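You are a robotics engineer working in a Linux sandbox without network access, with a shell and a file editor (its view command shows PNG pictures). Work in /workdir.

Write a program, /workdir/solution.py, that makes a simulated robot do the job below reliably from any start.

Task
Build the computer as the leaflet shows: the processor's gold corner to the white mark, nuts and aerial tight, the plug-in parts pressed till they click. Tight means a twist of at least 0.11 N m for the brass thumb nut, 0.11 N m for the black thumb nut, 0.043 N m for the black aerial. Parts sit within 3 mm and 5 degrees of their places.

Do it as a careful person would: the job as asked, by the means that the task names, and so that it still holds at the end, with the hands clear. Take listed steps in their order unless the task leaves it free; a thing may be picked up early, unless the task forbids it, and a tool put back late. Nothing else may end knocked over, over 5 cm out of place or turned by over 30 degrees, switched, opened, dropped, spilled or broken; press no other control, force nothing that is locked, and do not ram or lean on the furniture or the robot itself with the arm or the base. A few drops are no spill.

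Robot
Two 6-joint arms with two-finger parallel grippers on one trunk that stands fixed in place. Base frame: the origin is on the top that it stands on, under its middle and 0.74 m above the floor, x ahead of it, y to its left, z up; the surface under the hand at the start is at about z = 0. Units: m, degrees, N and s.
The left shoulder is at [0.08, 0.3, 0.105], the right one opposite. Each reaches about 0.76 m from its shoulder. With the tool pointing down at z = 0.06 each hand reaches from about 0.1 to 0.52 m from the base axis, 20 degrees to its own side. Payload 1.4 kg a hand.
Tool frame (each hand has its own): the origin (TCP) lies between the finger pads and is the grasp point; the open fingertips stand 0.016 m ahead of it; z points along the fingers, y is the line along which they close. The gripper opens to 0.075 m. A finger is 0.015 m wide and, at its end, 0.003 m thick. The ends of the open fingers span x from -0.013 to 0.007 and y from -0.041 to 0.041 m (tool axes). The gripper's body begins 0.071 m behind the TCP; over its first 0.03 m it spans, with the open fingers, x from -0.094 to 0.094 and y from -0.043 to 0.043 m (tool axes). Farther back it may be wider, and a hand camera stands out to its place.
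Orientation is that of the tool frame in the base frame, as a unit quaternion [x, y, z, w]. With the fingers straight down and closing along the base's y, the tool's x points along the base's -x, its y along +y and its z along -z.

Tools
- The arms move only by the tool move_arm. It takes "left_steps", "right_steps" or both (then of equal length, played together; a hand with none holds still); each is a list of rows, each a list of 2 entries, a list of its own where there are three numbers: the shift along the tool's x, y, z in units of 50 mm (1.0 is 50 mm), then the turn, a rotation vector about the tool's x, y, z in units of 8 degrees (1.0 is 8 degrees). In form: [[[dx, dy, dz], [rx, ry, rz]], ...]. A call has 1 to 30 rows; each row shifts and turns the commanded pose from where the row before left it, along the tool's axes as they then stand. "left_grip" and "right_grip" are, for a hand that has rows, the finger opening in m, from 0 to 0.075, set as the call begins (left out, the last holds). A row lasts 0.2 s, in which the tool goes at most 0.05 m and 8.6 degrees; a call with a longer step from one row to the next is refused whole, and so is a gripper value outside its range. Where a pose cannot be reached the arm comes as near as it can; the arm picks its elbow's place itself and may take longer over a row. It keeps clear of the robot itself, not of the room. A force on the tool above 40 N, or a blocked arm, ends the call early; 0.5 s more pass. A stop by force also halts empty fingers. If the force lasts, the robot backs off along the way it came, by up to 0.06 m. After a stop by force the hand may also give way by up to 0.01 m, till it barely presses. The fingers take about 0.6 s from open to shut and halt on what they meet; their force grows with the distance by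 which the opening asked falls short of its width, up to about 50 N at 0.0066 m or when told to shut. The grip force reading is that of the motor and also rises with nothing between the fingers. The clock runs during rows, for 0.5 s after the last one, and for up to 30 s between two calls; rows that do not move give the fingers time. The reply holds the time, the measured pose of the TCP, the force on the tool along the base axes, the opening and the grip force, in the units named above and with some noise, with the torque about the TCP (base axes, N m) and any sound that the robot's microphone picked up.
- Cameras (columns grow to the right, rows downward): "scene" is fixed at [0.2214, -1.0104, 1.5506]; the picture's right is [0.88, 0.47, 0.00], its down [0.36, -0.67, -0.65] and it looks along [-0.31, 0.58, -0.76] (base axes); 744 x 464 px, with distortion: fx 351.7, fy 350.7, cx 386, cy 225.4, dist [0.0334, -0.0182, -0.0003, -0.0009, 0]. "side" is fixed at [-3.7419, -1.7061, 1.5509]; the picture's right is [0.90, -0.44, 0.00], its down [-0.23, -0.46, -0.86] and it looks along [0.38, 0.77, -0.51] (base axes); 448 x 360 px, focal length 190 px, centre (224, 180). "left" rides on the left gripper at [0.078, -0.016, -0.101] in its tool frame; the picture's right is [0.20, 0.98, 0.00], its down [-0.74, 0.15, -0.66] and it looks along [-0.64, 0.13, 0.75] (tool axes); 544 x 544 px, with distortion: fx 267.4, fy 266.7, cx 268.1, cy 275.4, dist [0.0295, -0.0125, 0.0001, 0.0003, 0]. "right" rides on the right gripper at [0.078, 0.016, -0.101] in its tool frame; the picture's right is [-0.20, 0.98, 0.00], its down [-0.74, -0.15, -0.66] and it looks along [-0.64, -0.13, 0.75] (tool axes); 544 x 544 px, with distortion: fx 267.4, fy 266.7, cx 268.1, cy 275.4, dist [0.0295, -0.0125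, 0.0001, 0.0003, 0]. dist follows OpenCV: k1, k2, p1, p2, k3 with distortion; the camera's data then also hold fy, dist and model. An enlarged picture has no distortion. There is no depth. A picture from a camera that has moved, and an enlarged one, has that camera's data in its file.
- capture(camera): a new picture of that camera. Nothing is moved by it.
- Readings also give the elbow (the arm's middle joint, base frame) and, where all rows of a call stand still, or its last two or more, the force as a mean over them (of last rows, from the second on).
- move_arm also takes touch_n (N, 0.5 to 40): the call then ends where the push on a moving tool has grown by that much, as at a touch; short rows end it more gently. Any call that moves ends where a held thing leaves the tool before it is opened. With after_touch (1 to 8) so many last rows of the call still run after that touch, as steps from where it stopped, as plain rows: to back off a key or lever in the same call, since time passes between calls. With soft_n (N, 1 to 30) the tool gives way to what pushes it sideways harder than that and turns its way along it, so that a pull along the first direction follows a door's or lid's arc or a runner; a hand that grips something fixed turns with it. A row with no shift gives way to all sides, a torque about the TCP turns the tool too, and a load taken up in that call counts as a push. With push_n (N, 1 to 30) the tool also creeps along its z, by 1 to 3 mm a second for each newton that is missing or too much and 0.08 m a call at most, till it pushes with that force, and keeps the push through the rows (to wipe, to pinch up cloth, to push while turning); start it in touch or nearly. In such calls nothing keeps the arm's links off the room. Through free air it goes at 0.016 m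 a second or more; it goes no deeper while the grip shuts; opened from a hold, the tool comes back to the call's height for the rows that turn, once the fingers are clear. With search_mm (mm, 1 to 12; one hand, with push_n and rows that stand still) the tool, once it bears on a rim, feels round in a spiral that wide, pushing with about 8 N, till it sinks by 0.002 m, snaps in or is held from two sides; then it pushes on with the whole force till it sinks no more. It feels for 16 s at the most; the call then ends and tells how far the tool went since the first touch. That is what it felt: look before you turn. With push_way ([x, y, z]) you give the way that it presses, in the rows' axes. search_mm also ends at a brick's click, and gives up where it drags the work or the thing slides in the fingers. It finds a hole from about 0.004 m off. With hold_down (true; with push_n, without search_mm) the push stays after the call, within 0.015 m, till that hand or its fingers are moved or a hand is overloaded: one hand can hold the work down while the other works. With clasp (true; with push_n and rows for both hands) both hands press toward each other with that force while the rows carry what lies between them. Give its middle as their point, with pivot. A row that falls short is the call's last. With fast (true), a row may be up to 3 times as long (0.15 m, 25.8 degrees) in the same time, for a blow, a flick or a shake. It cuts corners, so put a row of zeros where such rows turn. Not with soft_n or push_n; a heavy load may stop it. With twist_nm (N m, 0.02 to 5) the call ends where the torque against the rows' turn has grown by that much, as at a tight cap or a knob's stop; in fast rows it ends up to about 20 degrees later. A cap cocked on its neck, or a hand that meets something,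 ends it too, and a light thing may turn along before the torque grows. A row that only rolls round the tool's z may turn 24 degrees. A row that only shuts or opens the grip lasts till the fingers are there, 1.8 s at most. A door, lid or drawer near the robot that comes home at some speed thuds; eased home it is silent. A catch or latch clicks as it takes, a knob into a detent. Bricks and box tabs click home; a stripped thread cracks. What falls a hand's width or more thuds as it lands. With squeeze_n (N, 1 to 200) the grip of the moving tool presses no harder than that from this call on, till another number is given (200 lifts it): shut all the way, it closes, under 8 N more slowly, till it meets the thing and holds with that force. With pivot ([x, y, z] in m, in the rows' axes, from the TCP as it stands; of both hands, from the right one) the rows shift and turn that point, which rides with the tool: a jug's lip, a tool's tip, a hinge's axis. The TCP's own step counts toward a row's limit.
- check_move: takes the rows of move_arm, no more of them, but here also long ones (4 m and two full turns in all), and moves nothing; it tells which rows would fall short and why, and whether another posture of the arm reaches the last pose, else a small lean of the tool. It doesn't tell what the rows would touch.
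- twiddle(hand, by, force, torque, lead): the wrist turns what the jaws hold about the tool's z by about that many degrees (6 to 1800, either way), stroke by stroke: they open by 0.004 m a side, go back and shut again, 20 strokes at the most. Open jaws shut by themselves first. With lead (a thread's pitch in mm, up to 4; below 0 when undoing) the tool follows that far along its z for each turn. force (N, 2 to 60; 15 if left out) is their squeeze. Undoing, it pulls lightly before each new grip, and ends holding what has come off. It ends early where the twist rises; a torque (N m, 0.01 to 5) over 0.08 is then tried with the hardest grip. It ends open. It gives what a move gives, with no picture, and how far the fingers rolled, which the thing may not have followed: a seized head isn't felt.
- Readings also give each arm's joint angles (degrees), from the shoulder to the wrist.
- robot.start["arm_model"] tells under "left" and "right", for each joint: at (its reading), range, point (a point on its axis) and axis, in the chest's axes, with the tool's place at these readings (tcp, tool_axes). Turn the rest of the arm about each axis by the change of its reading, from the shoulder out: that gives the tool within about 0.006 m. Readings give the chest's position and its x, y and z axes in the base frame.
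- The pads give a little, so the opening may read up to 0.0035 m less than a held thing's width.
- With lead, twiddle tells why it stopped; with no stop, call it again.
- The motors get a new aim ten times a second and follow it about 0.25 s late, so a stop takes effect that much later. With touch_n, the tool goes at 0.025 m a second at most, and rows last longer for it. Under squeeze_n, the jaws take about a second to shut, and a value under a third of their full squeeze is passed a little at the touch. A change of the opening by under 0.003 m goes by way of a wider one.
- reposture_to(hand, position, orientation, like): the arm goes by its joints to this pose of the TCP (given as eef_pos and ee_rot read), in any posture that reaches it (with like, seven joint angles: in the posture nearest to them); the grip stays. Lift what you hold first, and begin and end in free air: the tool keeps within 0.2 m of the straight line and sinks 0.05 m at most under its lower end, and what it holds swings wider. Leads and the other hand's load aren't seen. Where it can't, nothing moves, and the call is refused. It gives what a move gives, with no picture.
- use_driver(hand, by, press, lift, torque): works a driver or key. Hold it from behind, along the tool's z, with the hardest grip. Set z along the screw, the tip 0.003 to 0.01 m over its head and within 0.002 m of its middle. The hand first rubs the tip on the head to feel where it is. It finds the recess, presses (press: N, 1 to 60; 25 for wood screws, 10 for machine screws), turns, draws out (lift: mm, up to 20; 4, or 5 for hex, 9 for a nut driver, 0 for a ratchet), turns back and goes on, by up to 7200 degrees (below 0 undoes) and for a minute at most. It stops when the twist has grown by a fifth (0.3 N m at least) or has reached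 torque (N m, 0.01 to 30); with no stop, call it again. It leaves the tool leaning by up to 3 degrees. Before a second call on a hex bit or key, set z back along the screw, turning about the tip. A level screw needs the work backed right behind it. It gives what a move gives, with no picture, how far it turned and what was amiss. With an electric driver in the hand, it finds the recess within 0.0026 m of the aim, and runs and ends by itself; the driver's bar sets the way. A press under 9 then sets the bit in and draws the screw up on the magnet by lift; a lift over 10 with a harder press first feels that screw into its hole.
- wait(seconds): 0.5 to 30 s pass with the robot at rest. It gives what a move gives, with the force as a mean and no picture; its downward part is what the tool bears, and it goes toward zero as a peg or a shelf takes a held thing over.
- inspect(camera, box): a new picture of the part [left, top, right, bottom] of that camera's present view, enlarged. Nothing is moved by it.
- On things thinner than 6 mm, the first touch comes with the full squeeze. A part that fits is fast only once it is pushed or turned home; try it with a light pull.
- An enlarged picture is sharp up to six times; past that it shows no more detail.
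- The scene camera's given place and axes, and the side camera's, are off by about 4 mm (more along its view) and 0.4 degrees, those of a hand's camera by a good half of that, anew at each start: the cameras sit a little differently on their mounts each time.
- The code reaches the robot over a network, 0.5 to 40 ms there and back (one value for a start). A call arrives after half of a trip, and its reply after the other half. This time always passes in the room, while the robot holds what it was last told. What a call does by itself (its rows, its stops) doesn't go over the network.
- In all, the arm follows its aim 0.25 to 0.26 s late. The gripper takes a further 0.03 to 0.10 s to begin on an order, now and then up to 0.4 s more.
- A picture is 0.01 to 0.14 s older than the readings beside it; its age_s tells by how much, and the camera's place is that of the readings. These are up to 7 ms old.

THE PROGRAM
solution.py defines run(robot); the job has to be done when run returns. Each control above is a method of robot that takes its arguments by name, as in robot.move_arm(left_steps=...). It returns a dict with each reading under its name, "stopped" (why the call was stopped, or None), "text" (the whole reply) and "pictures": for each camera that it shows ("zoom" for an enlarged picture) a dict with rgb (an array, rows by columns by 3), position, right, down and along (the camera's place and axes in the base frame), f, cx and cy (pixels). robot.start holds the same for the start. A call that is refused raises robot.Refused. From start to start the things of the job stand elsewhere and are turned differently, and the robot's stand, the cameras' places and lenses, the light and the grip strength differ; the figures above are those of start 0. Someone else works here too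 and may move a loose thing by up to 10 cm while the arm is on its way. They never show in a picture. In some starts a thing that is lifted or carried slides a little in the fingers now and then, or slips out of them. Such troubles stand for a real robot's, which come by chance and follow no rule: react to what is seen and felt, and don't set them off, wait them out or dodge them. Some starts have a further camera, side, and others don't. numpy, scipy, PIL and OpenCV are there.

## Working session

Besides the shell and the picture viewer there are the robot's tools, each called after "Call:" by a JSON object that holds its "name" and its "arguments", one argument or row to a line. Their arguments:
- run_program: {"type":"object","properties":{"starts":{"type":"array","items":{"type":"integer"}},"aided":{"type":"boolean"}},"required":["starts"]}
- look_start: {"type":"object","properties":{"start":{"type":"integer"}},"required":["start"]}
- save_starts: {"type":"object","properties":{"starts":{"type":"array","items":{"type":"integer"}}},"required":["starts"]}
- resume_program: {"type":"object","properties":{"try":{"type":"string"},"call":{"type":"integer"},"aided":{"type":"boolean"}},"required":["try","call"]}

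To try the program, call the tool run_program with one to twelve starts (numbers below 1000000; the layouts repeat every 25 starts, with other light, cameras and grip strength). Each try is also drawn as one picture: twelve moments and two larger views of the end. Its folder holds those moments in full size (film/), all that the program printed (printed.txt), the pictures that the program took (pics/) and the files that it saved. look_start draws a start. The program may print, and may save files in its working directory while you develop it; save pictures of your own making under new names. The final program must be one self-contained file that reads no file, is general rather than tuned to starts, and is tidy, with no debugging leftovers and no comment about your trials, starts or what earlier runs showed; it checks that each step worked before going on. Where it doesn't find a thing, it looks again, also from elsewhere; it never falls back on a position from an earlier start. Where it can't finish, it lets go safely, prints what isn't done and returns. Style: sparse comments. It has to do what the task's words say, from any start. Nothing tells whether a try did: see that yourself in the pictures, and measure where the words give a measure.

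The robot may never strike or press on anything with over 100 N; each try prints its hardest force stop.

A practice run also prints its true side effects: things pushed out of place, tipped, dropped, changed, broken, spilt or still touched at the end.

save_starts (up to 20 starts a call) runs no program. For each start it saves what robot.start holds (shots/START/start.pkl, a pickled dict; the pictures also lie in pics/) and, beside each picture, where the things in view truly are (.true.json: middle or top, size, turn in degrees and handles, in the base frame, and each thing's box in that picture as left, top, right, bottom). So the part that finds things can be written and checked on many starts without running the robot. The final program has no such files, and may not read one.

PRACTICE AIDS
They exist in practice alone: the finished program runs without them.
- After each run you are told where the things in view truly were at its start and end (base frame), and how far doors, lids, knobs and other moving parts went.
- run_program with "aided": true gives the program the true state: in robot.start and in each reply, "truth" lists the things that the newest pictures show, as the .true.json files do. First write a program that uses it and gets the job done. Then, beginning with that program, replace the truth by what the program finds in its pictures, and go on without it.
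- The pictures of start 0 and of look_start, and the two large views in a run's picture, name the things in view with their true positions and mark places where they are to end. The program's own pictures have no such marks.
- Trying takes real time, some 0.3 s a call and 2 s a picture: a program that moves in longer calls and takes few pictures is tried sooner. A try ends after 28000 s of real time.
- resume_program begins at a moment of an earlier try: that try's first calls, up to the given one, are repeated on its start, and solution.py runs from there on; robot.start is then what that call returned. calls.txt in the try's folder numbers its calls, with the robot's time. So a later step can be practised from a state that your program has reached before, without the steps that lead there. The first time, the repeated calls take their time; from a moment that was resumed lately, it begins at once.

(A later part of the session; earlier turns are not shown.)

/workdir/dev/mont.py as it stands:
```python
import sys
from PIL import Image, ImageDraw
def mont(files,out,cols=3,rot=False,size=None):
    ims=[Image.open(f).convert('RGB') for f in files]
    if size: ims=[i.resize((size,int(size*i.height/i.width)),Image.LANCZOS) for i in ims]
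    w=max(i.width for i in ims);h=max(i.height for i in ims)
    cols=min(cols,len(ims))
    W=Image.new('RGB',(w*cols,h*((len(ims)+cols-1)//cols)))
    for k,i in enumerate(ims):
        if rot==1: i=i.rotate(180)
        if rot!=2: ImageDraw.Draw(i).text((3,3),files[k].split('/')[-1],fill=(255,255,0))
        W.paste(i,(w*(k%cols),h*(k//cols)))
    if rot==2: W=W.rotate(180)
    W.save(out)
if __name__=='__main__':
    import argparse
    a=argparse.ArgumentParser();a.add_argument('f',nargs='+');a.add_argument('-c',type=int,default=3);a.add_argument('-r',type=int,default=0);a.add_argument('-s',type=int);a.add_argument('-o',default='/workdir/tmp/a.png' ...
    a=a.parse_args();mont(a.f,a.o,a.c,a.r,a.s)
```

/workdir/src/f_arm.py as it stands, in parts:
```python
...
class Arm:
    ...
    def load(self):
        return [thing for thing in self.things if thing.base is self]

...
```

```bash
cd /workdir && head -30 runs/035_start110/log.txt | cut -c1-200; ls runs/043_start310/pics | grep png | head -50 | tr '\n' ' '; cat src/j_job.py
```

```text
[72] found main board 0.69 (418.22 266.71 23.35 -0.02 0.01 8.48)
[72] found parts stand 0.44 (405.72 -325.33 0.28 -0.01 0 -3.29)
[72] found power supply 0.78 (187.13 -174.09 1.3 -0.21 0.21 91.49)
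[72] found heat sink 0.67 (167.8 205.83 -2.26 -0.02 0.1 124.39)
[72] found fan 0.68 (208.43 384.23 -1.2 0.16 -0.03 10.76)
[72] found processor 0.65 (389.64 455.03 16.23 -0.12 -0.02 90.76)
[72] found brass nut 0.75 (187.36 -356.54 -0.3 -0.01 -0.05 0)
[72] found brass nut 0.67 (199.04 -293.92 -0.87 -0.02 -0.01 0)
[72] found black nut 0.79 (278.76 -377.08 -0.67 -0.02 0 0)
[72] found black nut 0.71 (273.06 -278.02 -1.08 -0.01 -0.01 0)
[72] ===== main board 81.3
[74] choose main board (0.5 0.7) (72 8 14 -4.71 -4.71 -89.91) (5 34 77 64 83 -77) 4 2
[77] spot main board 0.96 0.79 (0.39 -1.56 0.1 -0.02 -0.43 -0.41)
[79]   settle 0 (0.52 1.02 -1.53) (0 0.39 0.13) (2.9 0 0.2)
[80]   settle 0 (-0.59 -0.39 -0.29) (0.02 0.23 0.14) (10.5 0.5 3.1)
[81]   settle 0 (0.75 -0.13 -0.19) (0.02 0.06 0.07) (1.6 0.4 -0.1)
[82]   settle 0 (-0.14 -0.51 -1.16) (0.04 0.06 0.15) (2.1 1 1.4)
[83]   settle 0 (0.91 0.09 1.82) (-0.04 -0.19 0.09) (1.9 0.4 0)
[84]   settle 0 (-1.31 0.12 -0.27) (0.03 0.06 0.15) (1.7 -0.6 0.7)
[85]   settle 0 (-0.81 0.17 1.28) (-0.12 -0.11 0.16) (-2.4 0.5 -0.9)
[86] shut 23.6 (-0.06 -0.6 -1.5 -0.01 -0.06 0.17)
[87]   settle 5.0 (2.47 0.23 5.53) (-0.11 -0.61 -0.21) (4.9 0.1 -2.4)
[88]   settle 20.0 (0.6 0.71 -0.18) (-0.05 -0.2 -0.16) (11.1 -2.1 -1.7)
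[90] >> move_arm 133.1 stopped in row 10 (left hand): the held thing left the tool; the commanded pose is now the measured one 
[91] RETRY the main board slipped out of the fingers 
[106] find main board 0.68 4020 (417.82 208.57 24.08 -2.75 -0.59 5.61)
[118] examine main board 0.74 5389 (419.04 208.57 24.25 -2.57 -0.65 5.61)
[120] choose main board (1.2 0.7) (72 8 14 -4.71 -4.71 -89.91) (13 35 75 63 81 -73) 4 2
[123] spot main board 0.97 0.8 (-0.94 2.16 0.54 -0.02 -0.1 0.2)
[125]   settle 0 (0.64 -1.11 -0.81) (0.11 0.17 0.13) (2.7 -0.8 -0.5)
000_left.png 000_right.png 000_scene.png 000_side.png 004_zoom.png 008_left.png 011_left.png 015_left.png 018_left.png 022_left.png 025_left.png 029_left.png 032_left.png 036_left.png 039_left.png 046_zoom.png 050_right.png 053_right.png 057_right.png 060_right.png 064_right.png 067_right.png 070_right.png 074_right.png 078_right.png 081_right.png 092_zoom.png 1044_right.png 1047_right.png 1050_right.png 1053_right.png 1057_zoom.png 1060_zoom.png 1063_zoom.png 1066_zoom.png 110_left.png 113_left.png 1212_right.png 1215_right.png 1218_right.png 1221_right.png 1224_zoom.png 1227_zoom.png 1230_zoom.png 1233_zoom.png 1237_zoom.png 1240_zoom.png 1243_zoom.png 1246_zoom.png 1249_right.png 

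# ---------------------------------------------------------------- the job

BOARD = Handling(23.7, (72, 8, 14), (-90,), (0, 6), rise=14, pinches=[(23.7, X, (72, 8, 14))])
NUT = Handling(21, (0, 0, 14.5), (0,), (8, 14, 20, 26, 32), rise=12.7, room=9, beyond=0.35, turns=6, twist=0.3,
               rocking=15, pinches=[(21, Y, (0, 0, 12)), (15, Z, (0, 0, 7.5))], asides=(-22, 0, 22))
BRASS_NUT = dataclasses.replace(NUT, beyond=1.2)
PROCESSOR = Handling(38, (0, 0, 8.4), (0, 180), (0, 4), rise=3.2, tolerance=0.8, depth=2.0,
                     rocking=76, pinches=[(38, X, (0, 0, 2)), (38, Y, (0, 0, 2))])
SINK = Handling(56, (0, 0, 23), (0,), (-24, -16, -8, 0, 8, 16), rise=17, room=14, pinches=[(56, Y, (0, 0, 22)), (56, X, (0, 21, 14))])
SUPPLY = Handling(54.5, (0, 0, 34), (0, 180), (-8, 0, 8, 16), rise=9.5, room=14,
                  pinches=[(54.5, Y, (0, 0, 22)), (54.5, Y, (0, 0, 34)), (44.5, Z, (0, 0, 22))])
FAN = Handling(55.7, (0, 0, 10.5), (0,), (0, 8), rise=7.5, clicks=True, pinches=[(55.7, Y, (0, 0, 7.5))])
MEMORY = Handling(6.2, (0, 0, 29), (0,), (8, 16, 24), rise=6, lift=26, clicks=True,
                  stowed=[(0, 0), *itertools.product((-45, 0, 45), (-90, 90))],
                  pinches=[(6.2, Y, (0, 0, 24)), (6.2, Y, (40, 0, 24)), (33.6, Z, (0, 0, 16.8)), (33.6, Z, (50, 0, 16.8))])
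DISK = Handling(70, (0, 0, 70), (0,), (20, 27, 34), rise=22.3, lift=24, clicks=True, stowed=[(0, 0)],
                pinches=[(70, Y, (0, 0, z)) for z in (30, 50, 70)] + [(9.6, X, (0, y, z)) for y in (-20, 20) for z in (50, 80)])
CARD = Handling(9.7, (-4.05, 0, 50), (90,), (10, 16, 22, 28), rise=9.15, lift=18, clicks=True, stowed=[(0, 0)],
                pinches=[(9.7, X, (-4.05, -6, 46)), (14.5, X, (-6.45, 36, 45)), (62, Z, (0, 0, 31))])
STICK = Handling(17, (0, 0, 42), (0,), (30, 36, 42), rise=9.3, lift=16, clicks=True, stowed=[(0, 0)],
                 pinches=[(17.5, Y, (0, 0, 28)), (17.5, Y, (0, 0, 40)), (7.75, X, (0, 0, 38))])
AERIAL = Handling(9.4, (0, 0, 72), (0,), (26, 32, 38, 44), rise=11, lift=16, turns=3, squeeze=30, twist=0.09,
                  pinches=[(9.4, Y, (0, 0, 72)), (11, Y, (0, 0, 45))])


class Job(Screwing):
    def __init__(self, robot):
        super().__init__(robot)
        self.handlings = {part: handling for _, _, part, handling, *_ in self.steps()}

    def steps(self):
        """The leaflet's steps: a name, the arm, the part, its handling, what it goes onto and its seats there."""
        left, right, frame, board, brass, black = self.left, self.right, self.frame, self.board, self.brass, self.black
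        return [
            ("main board", left, board, BOARD, frame, at(0, 55, 11.6)),
            ("brass nut A", right, brass[0], BRASS_NUT, frame, at(-77, 132, 11.1)),
            ("brass nut B", right, brass[1], BRASS_NUT, frame, at(77, -22, 11.1)),
            ("processor", left, self.processor, PROCESSOR, board, at(0.2, 28.3, 5.4)),
            ("heat sink", left, self.sink, SINK, board, at(0, 28, 9.3)),
            # The first nut is left slack till the second is on, so that the heat sink is drawn down level.
            ("far black nut", right, black[0], NUT, board, at(43, 28, 41.3), 240),
            ("near black nut", right, black[1], NUT, board, at(-43, 28, 41.3)),
            ("tightening the far black nut", right, black[0], NUT, board, at(43, 28, 41.3)),
            ("power supply", right, self.supply, SUPPLY, frame, at(42, -98, 1)),
            ("fan", left, self.fan, FAN, board, at(0, 28, 41.3)),
            ("first memory stick", right, self.memory[0], MEMORY, board, at(4, -30)),
            ("second memory stick", right, self.memory[1], MEMORY, board, at(4, -55)),
            ("first disk", right, self.disks[0], DISK, frame, at(-42, -98, 1)),
            ("second disk", right, self.disks[1], DISK, frame, at(-80, -98, 1)),
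            ("network card", right, self.card, CARD, board, at(-76, 8)),
            ("boot stick", right, self.stick, STICK, board, at(72, 30, 23.5)),
            ("aerial", right, self.aerial, AERIAL, board, at(72, -2, 28)),
        ]

    def perform(self, arm, part, handling, *where):
        for tries_left in range(4, -1, -1):
            try:
                return (self.screw if handling.turns else self.mount)(arm, part, handling, *where)
            except Exception as trouble:
                note("RETRY", str(trouble), "" if isinstance(trouble, Trouble) else _tb.format_exc())
                self.let_go(arm, handling.opening)
                if not tries_left:
                    raise
                print(f"Trying again, as {trouble}.")

    def park(self):
        for arm in (self.left, self.right):
                arm.park()


def run(robot):
    job = Job(robot)
    undone = [name for name, *_ in job.steps()]
    try:
        job.survey()
        for name, *step in job.steps():
            note("=====", name, _TIME[0])
            job.perform(*step)
            undone.remove(name)
    except Exception as trouble:
        note("STOPPED", _tb.format_exc())
        print(f"Stopped, as {trouble}. Not done: {', '.join(undone)}.")
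    else:
        print("The computer is built.")
    job.park()
```

```bash
cd /workdir && python - <<'E'
import json,glob,numpy as np
fs=sorted(glob.glob('runs/043_start310/pics/*_right.json'),key=lambda f:int(f.split('/')[-1].split('_')[0]))
out=[]
for f in fs:
    d=json.load(open(f))
    if not out: print(d.keys())
    R=np.array([d['right'],d['down'],d['along']]);p=np.array(d['position'])
    r=[]
    for q in ((.199,-.294,.008),(.11,-.271,.008)):
        c=R@(np.array(q)-p); r.append((c[:2]/c[2]*267+272).round() if c[2]>0 else np.array([-1,-1]))
    out.append(f)
    if all(((x>20)&(x<[524,420])).all() for x in r): print(f.split('/')[-1],r,p.round(2))
E
```

```text
dict_keys(['position', 'right', 'down', 'along', 'f', 'cx', 'cy', 'fy', 'dist', 'model', 'age_s'])
151_right.json [array([286., 141.]), array([400., 125.])] [ 0.13 -0.38  0.25]
162_right.json [array([265., 147.]), array([155.,  96.])] [ 0.12 -0.21  0.24]
292_right.json [array([321., 186.]), array([424., 131.])] [ 0.09 -0.39  0.25]
302_right.json [array([260.,  69.]), array([122.,  71.])] [ 0.15 -0.23  0.24]
380_right.json [array([216., 205.]), array([153., 117.])] [ 0.11 -0.17  0.26]
537_right.json [array([398., 171.]), array([496.,  78.])] [ 0.14 -0.45  0.26]
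575_right.json [array([372., 195.]), array([462., 111.])] [ 0.08 -0.41  0.26]
651_right.json [array([303., 132.]), array([417., 109.])] [ 0.15 -0.38  0.26]
660_right.json [array([252., 133.]), array([139.,  80.])] [ 0.16 -0.21  0.26]
817_right.json [array([389., 179.]), array([490.,  88.])] [ 0.13 -0.44  0.26]
830_right.json [array([372., 198.]), array([462., 116.])] [ 0.08 -0.41  0.26]
868_right.json [array([303., 132.]), array([417., 109.])] [ 0.15 -0.38  0.26]
877_right.json [array([252., 134.]), array([139.,  79.])] [ 0.16 -0.21  0.26]
1044_right.json [array([385., 181.]), array([482.,  91.])] [ 0.12 -0.44  0.26]
1212_right.json [array([389., 178.]), array([489.,  88.])] [ 0.13 -0.44  0.26]
1249_right.json [array([372., 195.]), array([461., 111.])] [ 0.08 -0.4   0.26]
1274_right.json [array([304., 133.]), array([419., 109.])] [ 0.15 -0.38  0.26]
1283_right.json [array([251., 132.]), array([138.,  78.])] [ 0.16 -0.21  0.26]
1460_right.json [array([207., 215.]), array([153., 129.])] [ 0.08 -0.18  0.26]
```

```bash
cd /workdir && ls runs/043_start310/pics | grep png | sort -n | awk -F_ '$1>140 && $1<420' | tr '\n' ' '; P=runs/043_start310/pics; python dev/mont.py $P/151_right.png $P/162_right.png $P/292_right.png $P/302_right.png $P/380_right.png $P/651_right.png -c 3 -s 480
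```

```text
147_zoom.png 151_right.png 155_right.png 158_right.png 162_right.png 167_zoom.png 170_zoom.png 174_zoom.png 177_zoom.png 187_zoom.png 202_right.png 203_zoom.png 206_right.png 207_zoom.png 278_right.png 279_zoom.png 288_zoom.png 292_right.png 295_right.png 298_right.png 302_right.png 308_zoom.png 311_zoom.png 314_zoom.png 317_zoom.png 329_zoom.png 342_right.png 343_zoom.png 366_zoom.png 370_right.png 373_right.png 377_right.png 380_right.png 383_zoom.png 386_zoom.png 389_zoom.png 392_zoom.png 
```

View /workdir/tmp/a.png

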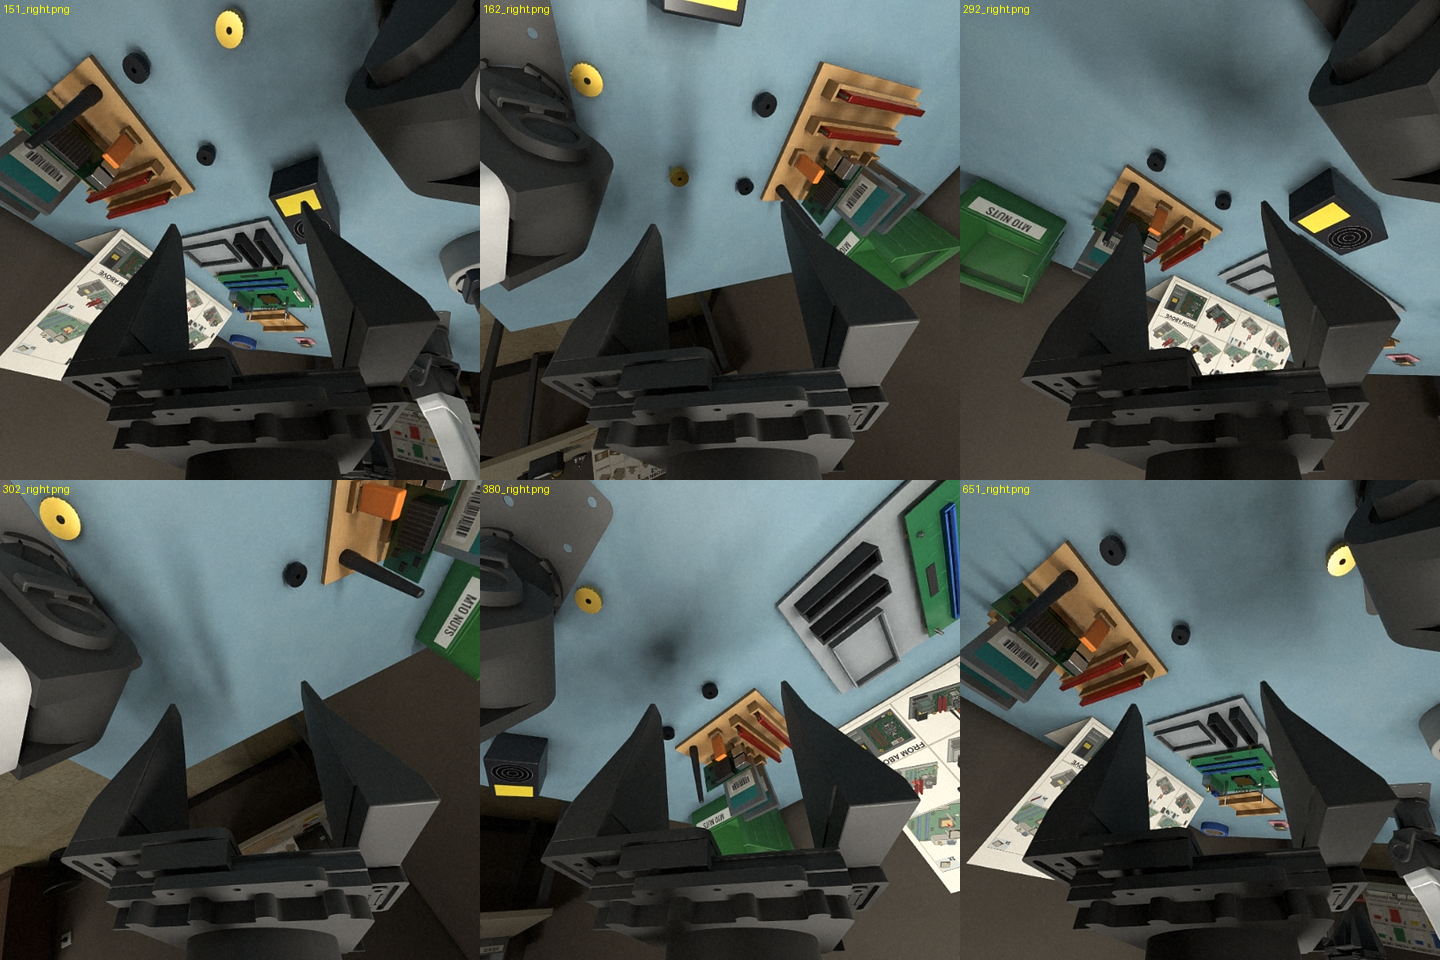

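```bash
cd /workdir && P=runs/043_start310/pics; python dev/mont.py $P/050_right.png $P/057_right.png $P/064_right.png $P/070_right.png $P/074_right.png $P/078_right.png -c 3 -s 400; cat src/g_scene2.py
```

```text
# ---------------------------------------------------------------- choosing grips

X, Y, Z = rot(UP * 90 * DEG), np.eye(3), rot([90 * DEG, 0, 0])
PICK, RELEASE = 0, 1
STEEP = -0.45
AWKWARD = 35
SLANTS = [quarter + angle for quarter in range(0, 360, 90) for angle in (0, 15, 30, 42, 48, 60, 75)]


@dataclasses.dataclass
class Grip:
    tool: np.ndarray  # in the part's frame
    width: float
    opening: float
    spare: bool = False  # only good for moving the part about
    cost: float = 0.0
    aside: float = 0.0  # how far the closing fingers draw the part

    def points(self):
        """Points all over the hand as it shuts."""
        return np.vstack([hand_points(opening * MM) for opening in np.arange(self.opening, self.width, -25)])


@dataclasses.dataclass
class Spot:
    """Where a part is taken or left."""

    place: np.ndarray
    base: Thing = None
    cost: float = 0.0
    period: int = 360  # it may be turned by multiples of this
    final: bool = False
    tipping: float = 0.0  # the tilt beyond which it falls over


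@dataclasses.dataclass
class Move:
    cost: float = np.inf  # of the pick
    grip: Grip = None
    start: np.ndarray = None
    end: Spot = None


@dataclasses.dataclass
class Handling:
    """How a part is gripped and fitted, in millimetres and degrees."""

    width: float
    point: tuple  # between the fingertips, in the part's frame
    yaws: tuple
    leans: tuple
    rise: float  # how far above its seat it first meets the mouth
    room: float = 10.0  # how much wider the fingers open
    lift: float = 20.0  # frees it from where it stood
    tolerance: float = 1.8
    depth: float = 0.12  # how far its size in the picture may correct its distance from the camera
    beyond: float = 0.0  # how far past its seat it is aimed, as the camera looks
    clicks: bool = False
    turns: float = 0.0  # of its thread
    squeeze: float = 200.0  # N with which it is tightened
    twist: float = 0.0  # N m to which it is tightened
    rocking: float = 0.0  # the tilt from which it rights itself when it is set down
    pinches: tuple = ()  # width, axis and point of each way to take it when it lies badly
    asides: tuple = ()  # how far it may stand off the middle of the fingers, where the robot's own body is in the way
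    stowed: tuple = ()  # the shifts along its x and turns about its y with which it fits into the stand

    @property
    def opening(self):
        return min(self.width + self.room, 75)

    @property
    def inside(self):
        return max(self.rise - 3.5, 1.6)

    def grips(self):
        return [Grip(hand_pose(*self.point, yaw, lean), self.width, self.opening) for lean in self.leans for yaw in self.yaws]

    def spare_grips(self, shape):
        """Grips from all sides, none so deep that the fingertips stand out beyond the part."""
        grips = [Grip(at(short) @ hand_pose(*self.point, 0, lean) @ at(y=aside), self.width, self.opening + 2 * abs(aside),
                      True, 2.5 + short, aside) for aside in self.asides for lean in (-22, -27, -32, -38) for short in (0, 4)]
        for (width, axis, point), yaw, slant in itertools.product(self.pinches, (0, 180), SLANTS):
            tool = at(*point) @ pose(rotation=axis) @ hand_pose(0, 0, 0, yaw, slant)
            tips, way = apply(tool, FINGERTIP), np.abs(tool[:3, 2])
            beyond = np.where(tool[:3, 2] > 0, tips - shape.corners.max(0), shape.corners.min(0) - tips).max(0) + 0.3 * MM
            back = max(*(beyond[way > 0.55] / way[way > 0.55]), 0)
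            grip = Grip(tool @ pose(-UP * back), width, min(width + 12, 75), True, 2.5)
            if shape.distance(apply(grip.tool, hand_points(grip.opening * MM))) > 1.5 * MM:
                grips.append(grip)
        return grips


def cheapest_way(costs, starts):
    """The picks and releases, each with its spot and grip, on the way from one of the first spots to the last."""
    onward = stop = np.r_[np.full(len(costs[PICK]) - 1, np.inf), 0]
    for _ in range(5):
        held = costs[RELEASE] + onward[:, None]
        lying = costs[PICK] + held.min(0)
        onward = np.minimum(stop, lying.min(1))
    steps, spot = [], onward[:starts].argmin()
    while onward[spot] < stop[spot]:
        grip = lying[spot].argmin()
        steps += [(PICK, spot, grip), (RELEASE, spot := held[:, grip].argmin(), grip)]
    return steps


def stances(shape):
    """The ways in which a shape stands on the table, and what their wobble costs."""
    found = []
    for turn, yaw in itertools.product(QUARTER_TURNS, (0, 30, 60)):
        place = shape.grounded(pose(rotation=turn) @ pose(-shape.centre))
        corners = apply(place, shape.corners)
        wobble = corners[:, 2].max() / np.ptp(corners[corners[:, 2] < 1.5 * MM, :2], axis=0).min()
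        if wobble < 12 and not any(shape.coincides(at(yaw=yaw) @ place, other.place) for other in found):
            found.append(Spot(at(yaw=yaw) @ place, cost=wobble / 2, tipping=np.arctan(1 / wobble) / DEG))
    return found


class Planner(Scene):
    """Finds the easiest way to get a part into the grip in which it is fitted."""

    def __init__(self, robot):
        super().__init__(robot)
        self.balked = []

    def awkwardness(self, arm, part, grip, place, lift):
        """How little room the joints and the hand have with the part at a place, and at some height above it."""
        tool = place @ grip.tool
        if tool[2, 2] > STEEP or abs(tool[2, 1]) > 0.6:
            return np.inf
        hand = apply(tool, grip.points)
        if (hand[:, 2] + grip.points[:, 2] / 20).min() < min(part.shape.lowest(place), 0):
            return np.inf
        way_in = (apply(tool, hand_points(grip.opening * MM)) + UP * height * MM for height in range(6, 40, 6))
        if grip.spare and min(part.shape.distance(apply(inv(place), points)) for points in way_in) < 0.5 * MM:
            return np.inf
        low = arm.solve(tool)
        high = None if low is None else arm.solve(raised(tool, lift), low)
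        if high is None:
            return np.inf
        hand = np.vstack([hand, hand + UP * lift * MM, arm.chain.motor(low)])
        room, own_room = clearance(hand, arm.surroundings(part)), clearance(hand, [self.fixture])
        if room < -2.5:
            return np.inf
        cramped = (30 - own_room) / 8 + max(170 - arm.radius(apply(tool, -0.15 * UP)), 0) / 40
        leaning = 4 * (1 + tool[2, 2]) + 8 * abs(tool[2, 1]) + 10 * ((hand[:, 0] - 0.7 * hand[:, 2]).max() > LEAFLET)
        tight = 6 / (0.1 + min(map(arm.chain.margin, (low, high)))) + 6 / (0.3 + max(room, 0)) - 15 * min(room, 0)
        tried = 25 * sum(np.abs(apply(other - tool, grip.points)).max() < 40 * MM for other in self.balked)
        return tight + cramped + leaning + tried

    def rests(self, arm, part, handling):
        """Where a part may be put down on its way: on the freest spots of the table, or in the stand."""
        def crowding(centre):
            rings = [np.c_[ring(part.shape.radius + gap * MM, 60), np.full(60, gap / 3 * MM)] for gap in (0, 20, 50, 90)]
            return sum(1 / (1 + max(clearance(centre[:3, 3] + points, arm.surroundings(part)), 0)) / 3 ** k for k, points in enumerate(rings))

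        grid = [arm.polar(radius, bearing, 0) for radius in (220, 250, 190, 160) for bearing in sorted(range(-70, 71, 10), key=abs)]
        centres = []
        for centre in sorted((at(*tool[:2, 3] / MM, 0, yaw_of(tool)) for tool in grid), key=crowding):
            if len(centres) < 3 and all(np.linalg.norm((centre - other)[:2, 3]) > 50 * MM for other in centres):
                centres.append(centre)
        poses = stances(part.shape)
        rests = [Spot(centre @ stance.place, None, stance.cost + cost, part.shape.period, tipping=stance.tipping)
                 for centre in centres for cost in [3 + 50 * crowding(centre)] for stance in poses]
        for shift, angle in handling.stowed:
            turn = at(shift) @ pose(rotation=rot([0, angle * DEG, 0]))
            rests.append(Spot(self.stand.place @ self.homes[part] @ turn @ pose(-part.shape.foot(turn)), self.stand, 6, part.shape.period))
        return rests

    def peril(self, arm, part, grip, place):
        """The cost of how near the arm comes to the robot's own body, and to other things as it swings clear of that."""
        def passes(spare):
            nearer = at(*unit(arm.chain.points[0, :2] - tool[:2, 3]) * spare) @ tool
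            way = arm.approach(nearer)
            return way and arm.allows([*arm.climb(arm.joints, 180), *way])

        tool = place @ grip.tool
        if arm.radius(tool[:3, 3]) < CRAMPED and abs(arm.opening / MM - grip.opening) > 4:
            arm.park()
            arm.grip(grip.opening)
        if not passes(1):
            return np.inf
        swings = arm.radius(tool[:3, 3]) < ROOMY and arm.approach(tool)[:-2]
        room = clearance(arm.swept(swings, grip.points), arm.surroundings(part, self.fixture)) if swings else 30
        return np.inf if room < 5 else max(20 - room, 0) + (0 if passes(10) else 3 if passes(5) else 12)

    def appraise(self, arm, part, grip, spot, lift, tilt):
        """Yields ever more exact costs of a grip at a spot, each with the best of the places there that look the same."""
        twins = [spot.place @ at(yaw=yaw) for yaw in range(0, 360, spot.period)]
        costs = [spot.cost + self.awkwardness(arm, part, grip, twin, lift) for twin in twins]
        if tilt and min(costs) == np.inf:
            turns = [pose(rotation=rot(grip.tool[:3, 1] * angle * DEG)) for angle in (-tilt, tilt)]
            twins = [raised(part.shape.grounded(twin @ turn), tilt / 2.3) for twin in twins for turn in turns]
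            costs = [spot.cost + 5 + self.awkwardness(arm, part, grip, twin, lift) for twin in twins]
        place = twins[np.argmin(costs)]
        yield min(costs), place
        yield min(costs) + (0 if spot.final else self.peril(arm, part, grip, place)), place

    def plan(self, arm, part, handling, goal):
        """The first move on the easiest way to the goal; only promising moves are appraised."""
        shape = part.shape
        grips = handling.grips() + handling.spare_grips(shape)
        starts = [Spot(part.place @ at(yaw=yaw)) for yaw in range(0, 360, shape.period)]
        spots = [*starts, *self.rests(arm, part, handling), Spot(goal, period=shape.period, final=True)]
        ways = np.array([start.place[:3, :3] @ grip.tool[:3, 2] for grip in grips for start in starts]) @ part.place[:3, :3]
        slopes = np.array([(ways @ spot.place[2, :3]).reshape(len(grips), -1).min(1) for spot in spots])
        tilts = np.outer((0, handling.rocking), [handling.rocking < spot.tipping for spot in spots])
        steep = slopes < np.cos(np.arccos(STEEP) - tilts[..., None] * DEG)
        costs = np.where(steep, np.add.outer([spot.cost for spot in spots], [grip.cost for grip in grips]), np.inf)
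        costs[RELEASE, :len(starts)] = costs[:, -1, [grip.spare for grip in grips]] = np.inf
        stages, appraisals, places = np.zeros(costs.shape, int), {}, {}
        while steps := cheapest_way(costs, len(starts)):
            step = min(steps, key=lambda step: stages[step])
            spot, grip = spots[step[1]], grips[step[2]]
            if stages[step] == 2:
                note("choose", part.name, np.array([costs[s] for s in steps]).round(1), tp(grip.tool @ pose(PINCH) @ inv(pose(rotation=DOWN))), (arm.solve(places[step] @ grip.tool) / DEG).round(), *([tp(places[steps[1]])] if len(steps) > 2 else []), int((stages > 0).sum()), int((stages > 1).sum()))
                return Move(costs[step], grip, places[step], dataclasses.replace(spots[steps[1][1]], place=places[steps[1]]))
            lift = handling.rise + 9 if spot.final else handling.lift + 6
            costs[step], places[step] = next(appraisals.setdefault(step, self.appraise(arm, part, grip, spot, lift, tilts[step[:2]])))
            stages[step] += 1
        return Move()
```

View /workdir/tmp/a.png

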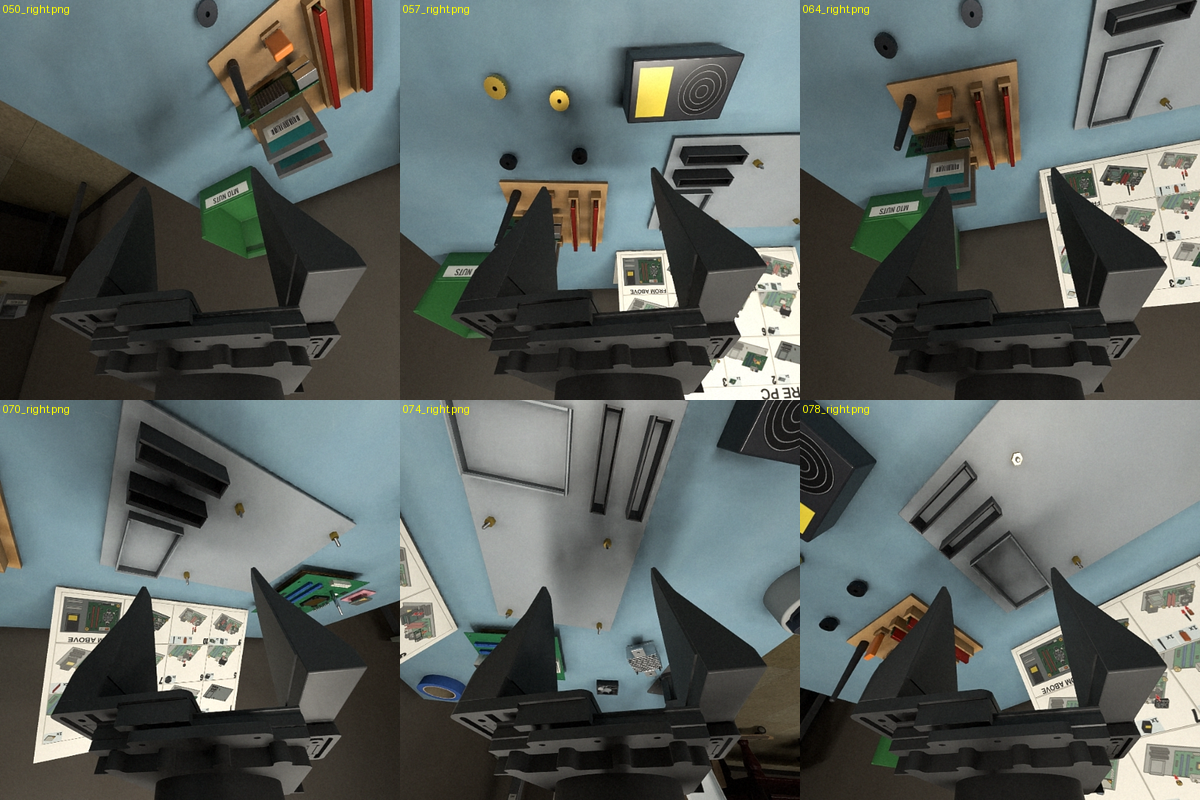

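```bash
cd /workdir && cat src/h_work.py
```

```text
# ---------------------------------------------------------------- picking and placing

class Work(Planner):
    """Moving parts about."""

    def __init__(self, robot):
        super().__init__(robot)
        self.grasp = self.origin = None
        self.handlings = {}

    def spot(self, arm, part):
        """Looks at a part from above its grip; returns it, or what it stands on, if that is missing."""
        views = [arm.look(apply(part.place, part.shape.points))]
        if part.base is None:
            centre = pose(apply(part.place, part.shape.centre))
            fit = self.fit(views, part, about(centre, part.place, spread(8, 8, 1.2, 0.1, 0.1, 4)), 12)
            fit.merit *= colour_share(views[0], part.shape, fit.place) > 0.4
        else:
            views.insert(0, arm.look())
            if not self.align(arm, views, part.base) and part.base is self.stand:
                return self.stand
            stocked = part.base is self.stand
            fit = self.fit(views, part, spread(0.5, 0.5, 0.05, 0.05, 0.05, 0.5) if stocked else spread(3, 3, 2, 1, 1, 3), 3 if stocked else 8)
        note("spot", part.name, fit.share, fit.merit, tw(twist_between(part.place, fit.place)))
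        if fit.merit < 0.36:
            return part
        part.put(fit.place, part.base)
        return None

    def grab(self, arm, part, handling, grip):
        """Lifts a part; returns what is missing instead, if anything is."""
        top = (apply(part.place, part.shape.points)[:, 2].max() - apply(part.place @ grip.tool, PINCH)[2]) / MM + 8
        arm.travel(raised(part.place @ grip.tool, max(40, top + 15)), grip=grip.opening)
        missing = self.spot(arm, part)
        if missing:
            return missing
        tool = part.place @ grip.tool
        stages = [raised(tool @ at(y=-height * tool[2, 1]), height) for height in (top + 7, *np.linspace(top + 3, 2, int(top / 12) + 2))]
        stages = [stage for stage in stages if arm.solve(raised(stage, 3)) is not None]
        if not stages:
            raise Trouble(f"the {part.name} is out of reach")
        way = arm.climb(arm.solve(raised(stages[0], 3)), arm.place[2, 3] / MM - 5, straight=True)
        arm.send([joints + arm.trim for joints in way[::-1]], pace=12, rest=0)
        arm.arrive(stages[0], PINCH, 2.5)
        if (any(arm.settle(stage, PINCH, [0])[2] < -6 for stage in stages[1:])
                or arm.arrive(raised(tool, -0.7 * grip.spare), PINCH, 0.9 if grip.spare else handling.tolerance) > 3 + 2 * grip.spare):
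            self.balked.append(tool)
            raise Trouble(f"something is in the way at the {part.name}")
        arm.grip(0, squeeze_n=200)
        slide = twist_between(tool, arm.place)
        note("shut", arm.opening / MM, tw(slide))
        if not -4 < arm.opening / MM - grip.width < 2:
            self.balked.append(tool)
            if part.base is None and part not in self.supports:
                part.put(None)
            raise Trouble(f"the fingers missed the {part.name}")
        if part in self.supports:
            self.things.append(Thing("support", self.supports.pop(part), local=part.place))
        self.origin = Spot(part.place if part.base else inv(arm.shift) @ part.place, part.base)
        part.base, part.local = arm, inv(nudged(grip.tool @ at(y=-grip.aside), slide * [1, 0, 1, 0, 1, 0]))
        self.grasp = part.local
        arm.trim += arm.sag(arm.joints) + 2 * arm.drag(arm.joints)
        arm.settle(tool, part.local[:3, 3], np.array([0.25, 1]) * handling.lift)
        return None

    def lay(self, arm, part, handling, spot):
        """Sets the held part down, or feels it into its well of the stand."""
        if spot.base is self.stand:
            stowing = dataclasses.replace(handling, rise=handling.lift - 8, clicks=False)
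            tool, point = next(self.offers(arm, part, stowing, spot.base, spot.place))
        else:
            arm.travel(raised(spot.place @ inv(part.local), handling.lift + 8))
            self.sight(arm, part, spot.base)
            tool, point = spot.place @ inv(part.local), apply(part.local, part.shape.foot(spot.place))
            arm.settle(tool, point, handling.lift + np.array([2, 0, -2]))
        arm.settle(tool, point, np.arange(arm.above(tool, point) - 4, -10, -3), free=False)
        part.put(spot.place, spot.base)
        self.withdraw(arm, arm.opening / MM + 12)

    def make_room(self, arm, part, handling, goal):
        """Moves the loose part aside that is most in the way of gripping another; tells whether there was one."""
        loose = {other: other.place for other in arm.surroundings(part) if other.base is None and other in self.handlings}
        for other in loose:
            other.put(None)
        move = self.plan(arm, part, handling, goal)
        for other, place in loose.items():
            other.put(place)
        if move.cost > AWKWARD:
            return False
        swept = arm.swept(arm.approach(move.start @ move.grip.tool), move.grip.points)
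        if clearance(swept, loose) > 8:
            return False
        other = min(loose, key=lambda other: clearance(swept, [other]))
        rests = [spot for spot in self.rests(arm, other, self.handlings[other]) if spot.base is None and spot.place[2, 2] > 0.99]
        rest = min(rests, key=lambda spot: spot.cost - clearance(swept, [Thing(other.name, other.shape, local=spot.place)]))
        note("ROOM", other.name, tp(rest.place))
        self.lay(arm, other, self.handlings[other], Spot(self.pick(arm, other, self.handlings[other], rest.place, clearing=False)))
        return True

    def pick(self, arm, part, handling, goal, clearing=True):
        """Picks a part up, wherever it has got to and however it lies; returns the goal as it suits the grip."""
        (self.right if arm is self.left else self.left).park()
        missing = (part.base or part) if part.place is None else None
        for _ in range(9):
            if missing:
                (self.find_stand if missing is self.stand else self.find)(arm, missing)
            move, missing = self.plan(arm, part, handling, goal), None
            if move.cost > AWKWARD and clearing and self.make_room(arm, part, handling, goal):
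                continue
            if move.grip is None:
                part.put(None)
                raise Trouble(f"there is no way to grip the {part.name}")
            part.put(move.start, part.base)
            missing = self.grab(arm, part, handling, move.grip)
            if not missing and move.end.final:
                return move.end.place
            if not missing:
                self.lay(arm, part, handling, move.end)
                if move.start[2, 2] < 0.99 and not self.examine(arm, part, [part.place]):
                    missing = part
        raise Trouble(f"the {part.name} could not be picked up")

    def align(self, arm, views, base):
        """Corrects the hand's pose by where the first of the views shows base; tells whether it does."""
        fits = [self.fit(views[:1], base, about(arm.place, base.place, spread(*doubt)), reach, arm.shift @ base.place)
                for doubt, reach in (((3, 3, 2, 0.3, 0.3, 1), 7), ((8, 8, 2, 0.3, 0.3, 1), 18))]
        fit = fits[int(fits[1].merit > fits[0].merit + 0.03)]
        if fit.merit > 0.47:
            arm.shift = base.place @ inv(fit.place) @ arm.shift
            arm.refresh()
            for view in views:
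                view.camera = arm.place @ arm.mount
        note("base", fits[0].merit, fits[1].merit)
        return fit.merit > 0.47

    def sight(self, arm, part, base):
        """Finds out where the hand is above base, and how it holds the part, which may have slid in the fingers."""
        views = [arm.look()]
        outline = views[0].outline(part.shape, part.place)[0]
        if len(outline) and part is not self.board:
            views.append(arm.look(apply(part.place, outline)))
        if base:
            self.align(arm, views, base)
        part.local, pinch, ray = self.grasp, arm.place @ pose(PINCH), unit(PINCH - arm.mount[:3, 3])
        depth = np.r_[ray, 0, 0, 0] / (self.handlings[part].depth * MM)
        held = self.fit(views, part, about(pinch, part.place, spread(1, 0.3, 1, 0.1, 0.1, 0.3) + np.outer(depth, depth)), 4)
        slid = self.fit(views, part, about(pinch, part.place, spread(5, 0.3, 5, 0.3, 6, 0.3)), 12)
        shift, turn = np.split(twist_between(pinch, slid.place @ inv(part.place) @ pinch), 2)
        size = np.linalg.norm([np.cross(shift, ray) / (2 * MM), shift / (4 * MM), turn / (4 * DEG)], axis=1).max()
        note("held", held.merit, tw(twist_between(pinch, held.place @ inv(part.place) @ pinch)), slid.merit, tw(np.r_[shift, turn]), "SLID" * bool(1 < size < 5 and slid.merit > held.merit + 0.04 * (1 + size)))
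        part.put(slid.place if 1 < size < 5 and slid.merit > held.merit + 0.04 * (1 + size) else held.place, arm)

    def enter(self, arm, tool, point, handling):
        """Lowers a held part onto the mouth of its seat and slides it about there; tells whether it went in."""
        arm.settle(tool, point, handling.rise + np.array([4.5, 3.5, 2.5]))
        arm.settle(tool, point, handling.rise + np.array([1.5, 0.5, -0.5, -2, -4]), free=False)
        firm = 7 if handling.clicks else 2.5
        wiggle = [(at(), 2.5)] * 3 + [(at(*offset), 2.5) for offset in ring(1.3, 7)] + [(at(), k * firm) for k in (1, 1.5, 2)]
        wiggle += [(at(*offset, 0, (-0.7, 0.7)[k % 2]), firm) for k, offset in enumerate(ring(2.2, 10))] + [(at(), 2 * firm)]
        for offset, force in wiggle:
            if arm.above(tool, point) < handling.inside or "snap" in arm.heard:
                return True
            aim = pose(apply(tool, point)) @ offset @ pose(-apply(tool, point)) @ tool
            arm.press(aim, point, force)
            arm.steer(aim, point, free=False)
        return arm.above(tool, point) < max(handling.inside + 1.2, 3)

    def offers(self, arm, part, handling, base, goal):
        """Yields each time that the held part has entered its seat; lifts it out again for the next time."""
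        rise, foot, arm.heard = handling.rise, part.shape.foot(goal), ""
        arm.travel(raised(goal @ inv(part.local), rise + 16))
        self.sight(arm, part, base)
        for offset in [(0, 0)] * 2 + ring(1.2, 5):
            arm.settle(goal @ inv(part.local), apply(part.local, foot), rise + np.array([9, 6]))
            self.sight(arm, part, base)
            aim = offset + handling.beyond * unit((goal - arm.place @ arm.mount)[:2, 3])
            tool, point, trim = at(*aim) @ goal @ inv(part.local), apply(part.local, foot), arm.trim.copy()
            truth(self, part)
            if self.enter(arm, tool, point, handling):
                yield pose((apply(arm.place, point) - apply(tool, point)) * [1, 1, 0]) @ tool, point
            note("MISSED", offset)
            arm.trim = trim
            arm.go(raised(tool, arm.above(tool, point)), raised(tool, rise + 12), pace=4, rest=0)
        raise Trouble(f"the {part.name} does not go in")

    def withdraw(self, arm, opening):
        arm.send([arm.joints], pace=8, rest=0)
        arm.grip(opening, squeeze_n=200)
        arm.trim = arm.drag(arm.joints)
        arm.send([joints + arm.trim for joints in arm.climb(arm.joints, arm.place[2, 3] / MM + 40, straight=True)[1:]], pace=10)

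    def sits(self, arm, part, goal, tilt=0.2):
        """Looks at a part that the hand has left, if need be again from higher up; tells whether it is in its place."""
        for _ in range(2):
            views = [arm.look(), arm.look(apply(part.place, part.shape.points))]
            self.align(arm, views, part.base)
            fit = self.fit(views, part, spread(1.5, 1.5, 0.7, tilt, tilt, 1), 4, goal)
            part.put(fit.place, part.base)
            miss = twist_between(goal, part.place)
            note("check", part.name, fit.merit, tw(miss))
            truth(self, part)
            if (fit.merit > 0.3 and np.linalg.norm(miss[:3]) < 3 * MM and abs(miss[5]) < 3 * DEG
                    and np.linalg.norm(miss[3:5]) < min(2.9 * DEG, 2.4 * MM / part.shape.radius)):
                return True
            self.withdraw(arm, arm.opening / MM)
        return False

    def mount(self, arm, part, handling, base, seat):
        """Fits a part into its seat on base."""
        goal = self.pick(arm, part, handling, base.place @ seat)
        for tool, point in self.offers(arm, part, handling, base, goal):
            arm.settle(tool, point, np.r_[np.arange(arm.above(tool, point) - 4, 0, -4), -1], free=False)
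            for force in (4, 4, 7, 10, 13, 16, 19) if handling.clicks else (4, 4, 7):
                height = arm.press(tool, point, force)
                if "snap" in arm.heard:
                    break
            arm.press(tool, point, 0)
            if "snap" in arm.heard if handling.clicks else height < 3:
                break
        part.put(part.place, base)
        self.withdraw(arm, handling.opening)
        if handling.clicks:
            if not self.sits(arm, part, goal):
                print(f"The {part.name} has clicked in, but looks a little off its place.")
            part.put(goal, base)
        elif not self.sits(arm, part, goal, 3):
            raise Trouble(f"the {part.name} does not sit right")

    def let_go(self, arm, opening):
        """Frees the hand after trouble: what it holds goes back where it came from, or else straight down."""
        for part in arm.load():
                return self.lay(arm, part, self.handlings[part], self.origin)
        for part in arm.load():
                arm.settle(arm.place, part.local[:3, 3], -np.arange(4, arm.place[2, 3] / MM, 4), free=False)
            part.put(part.place)
            self.withdraw(arm, max(opening, arm.opening / MM + 6))
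```

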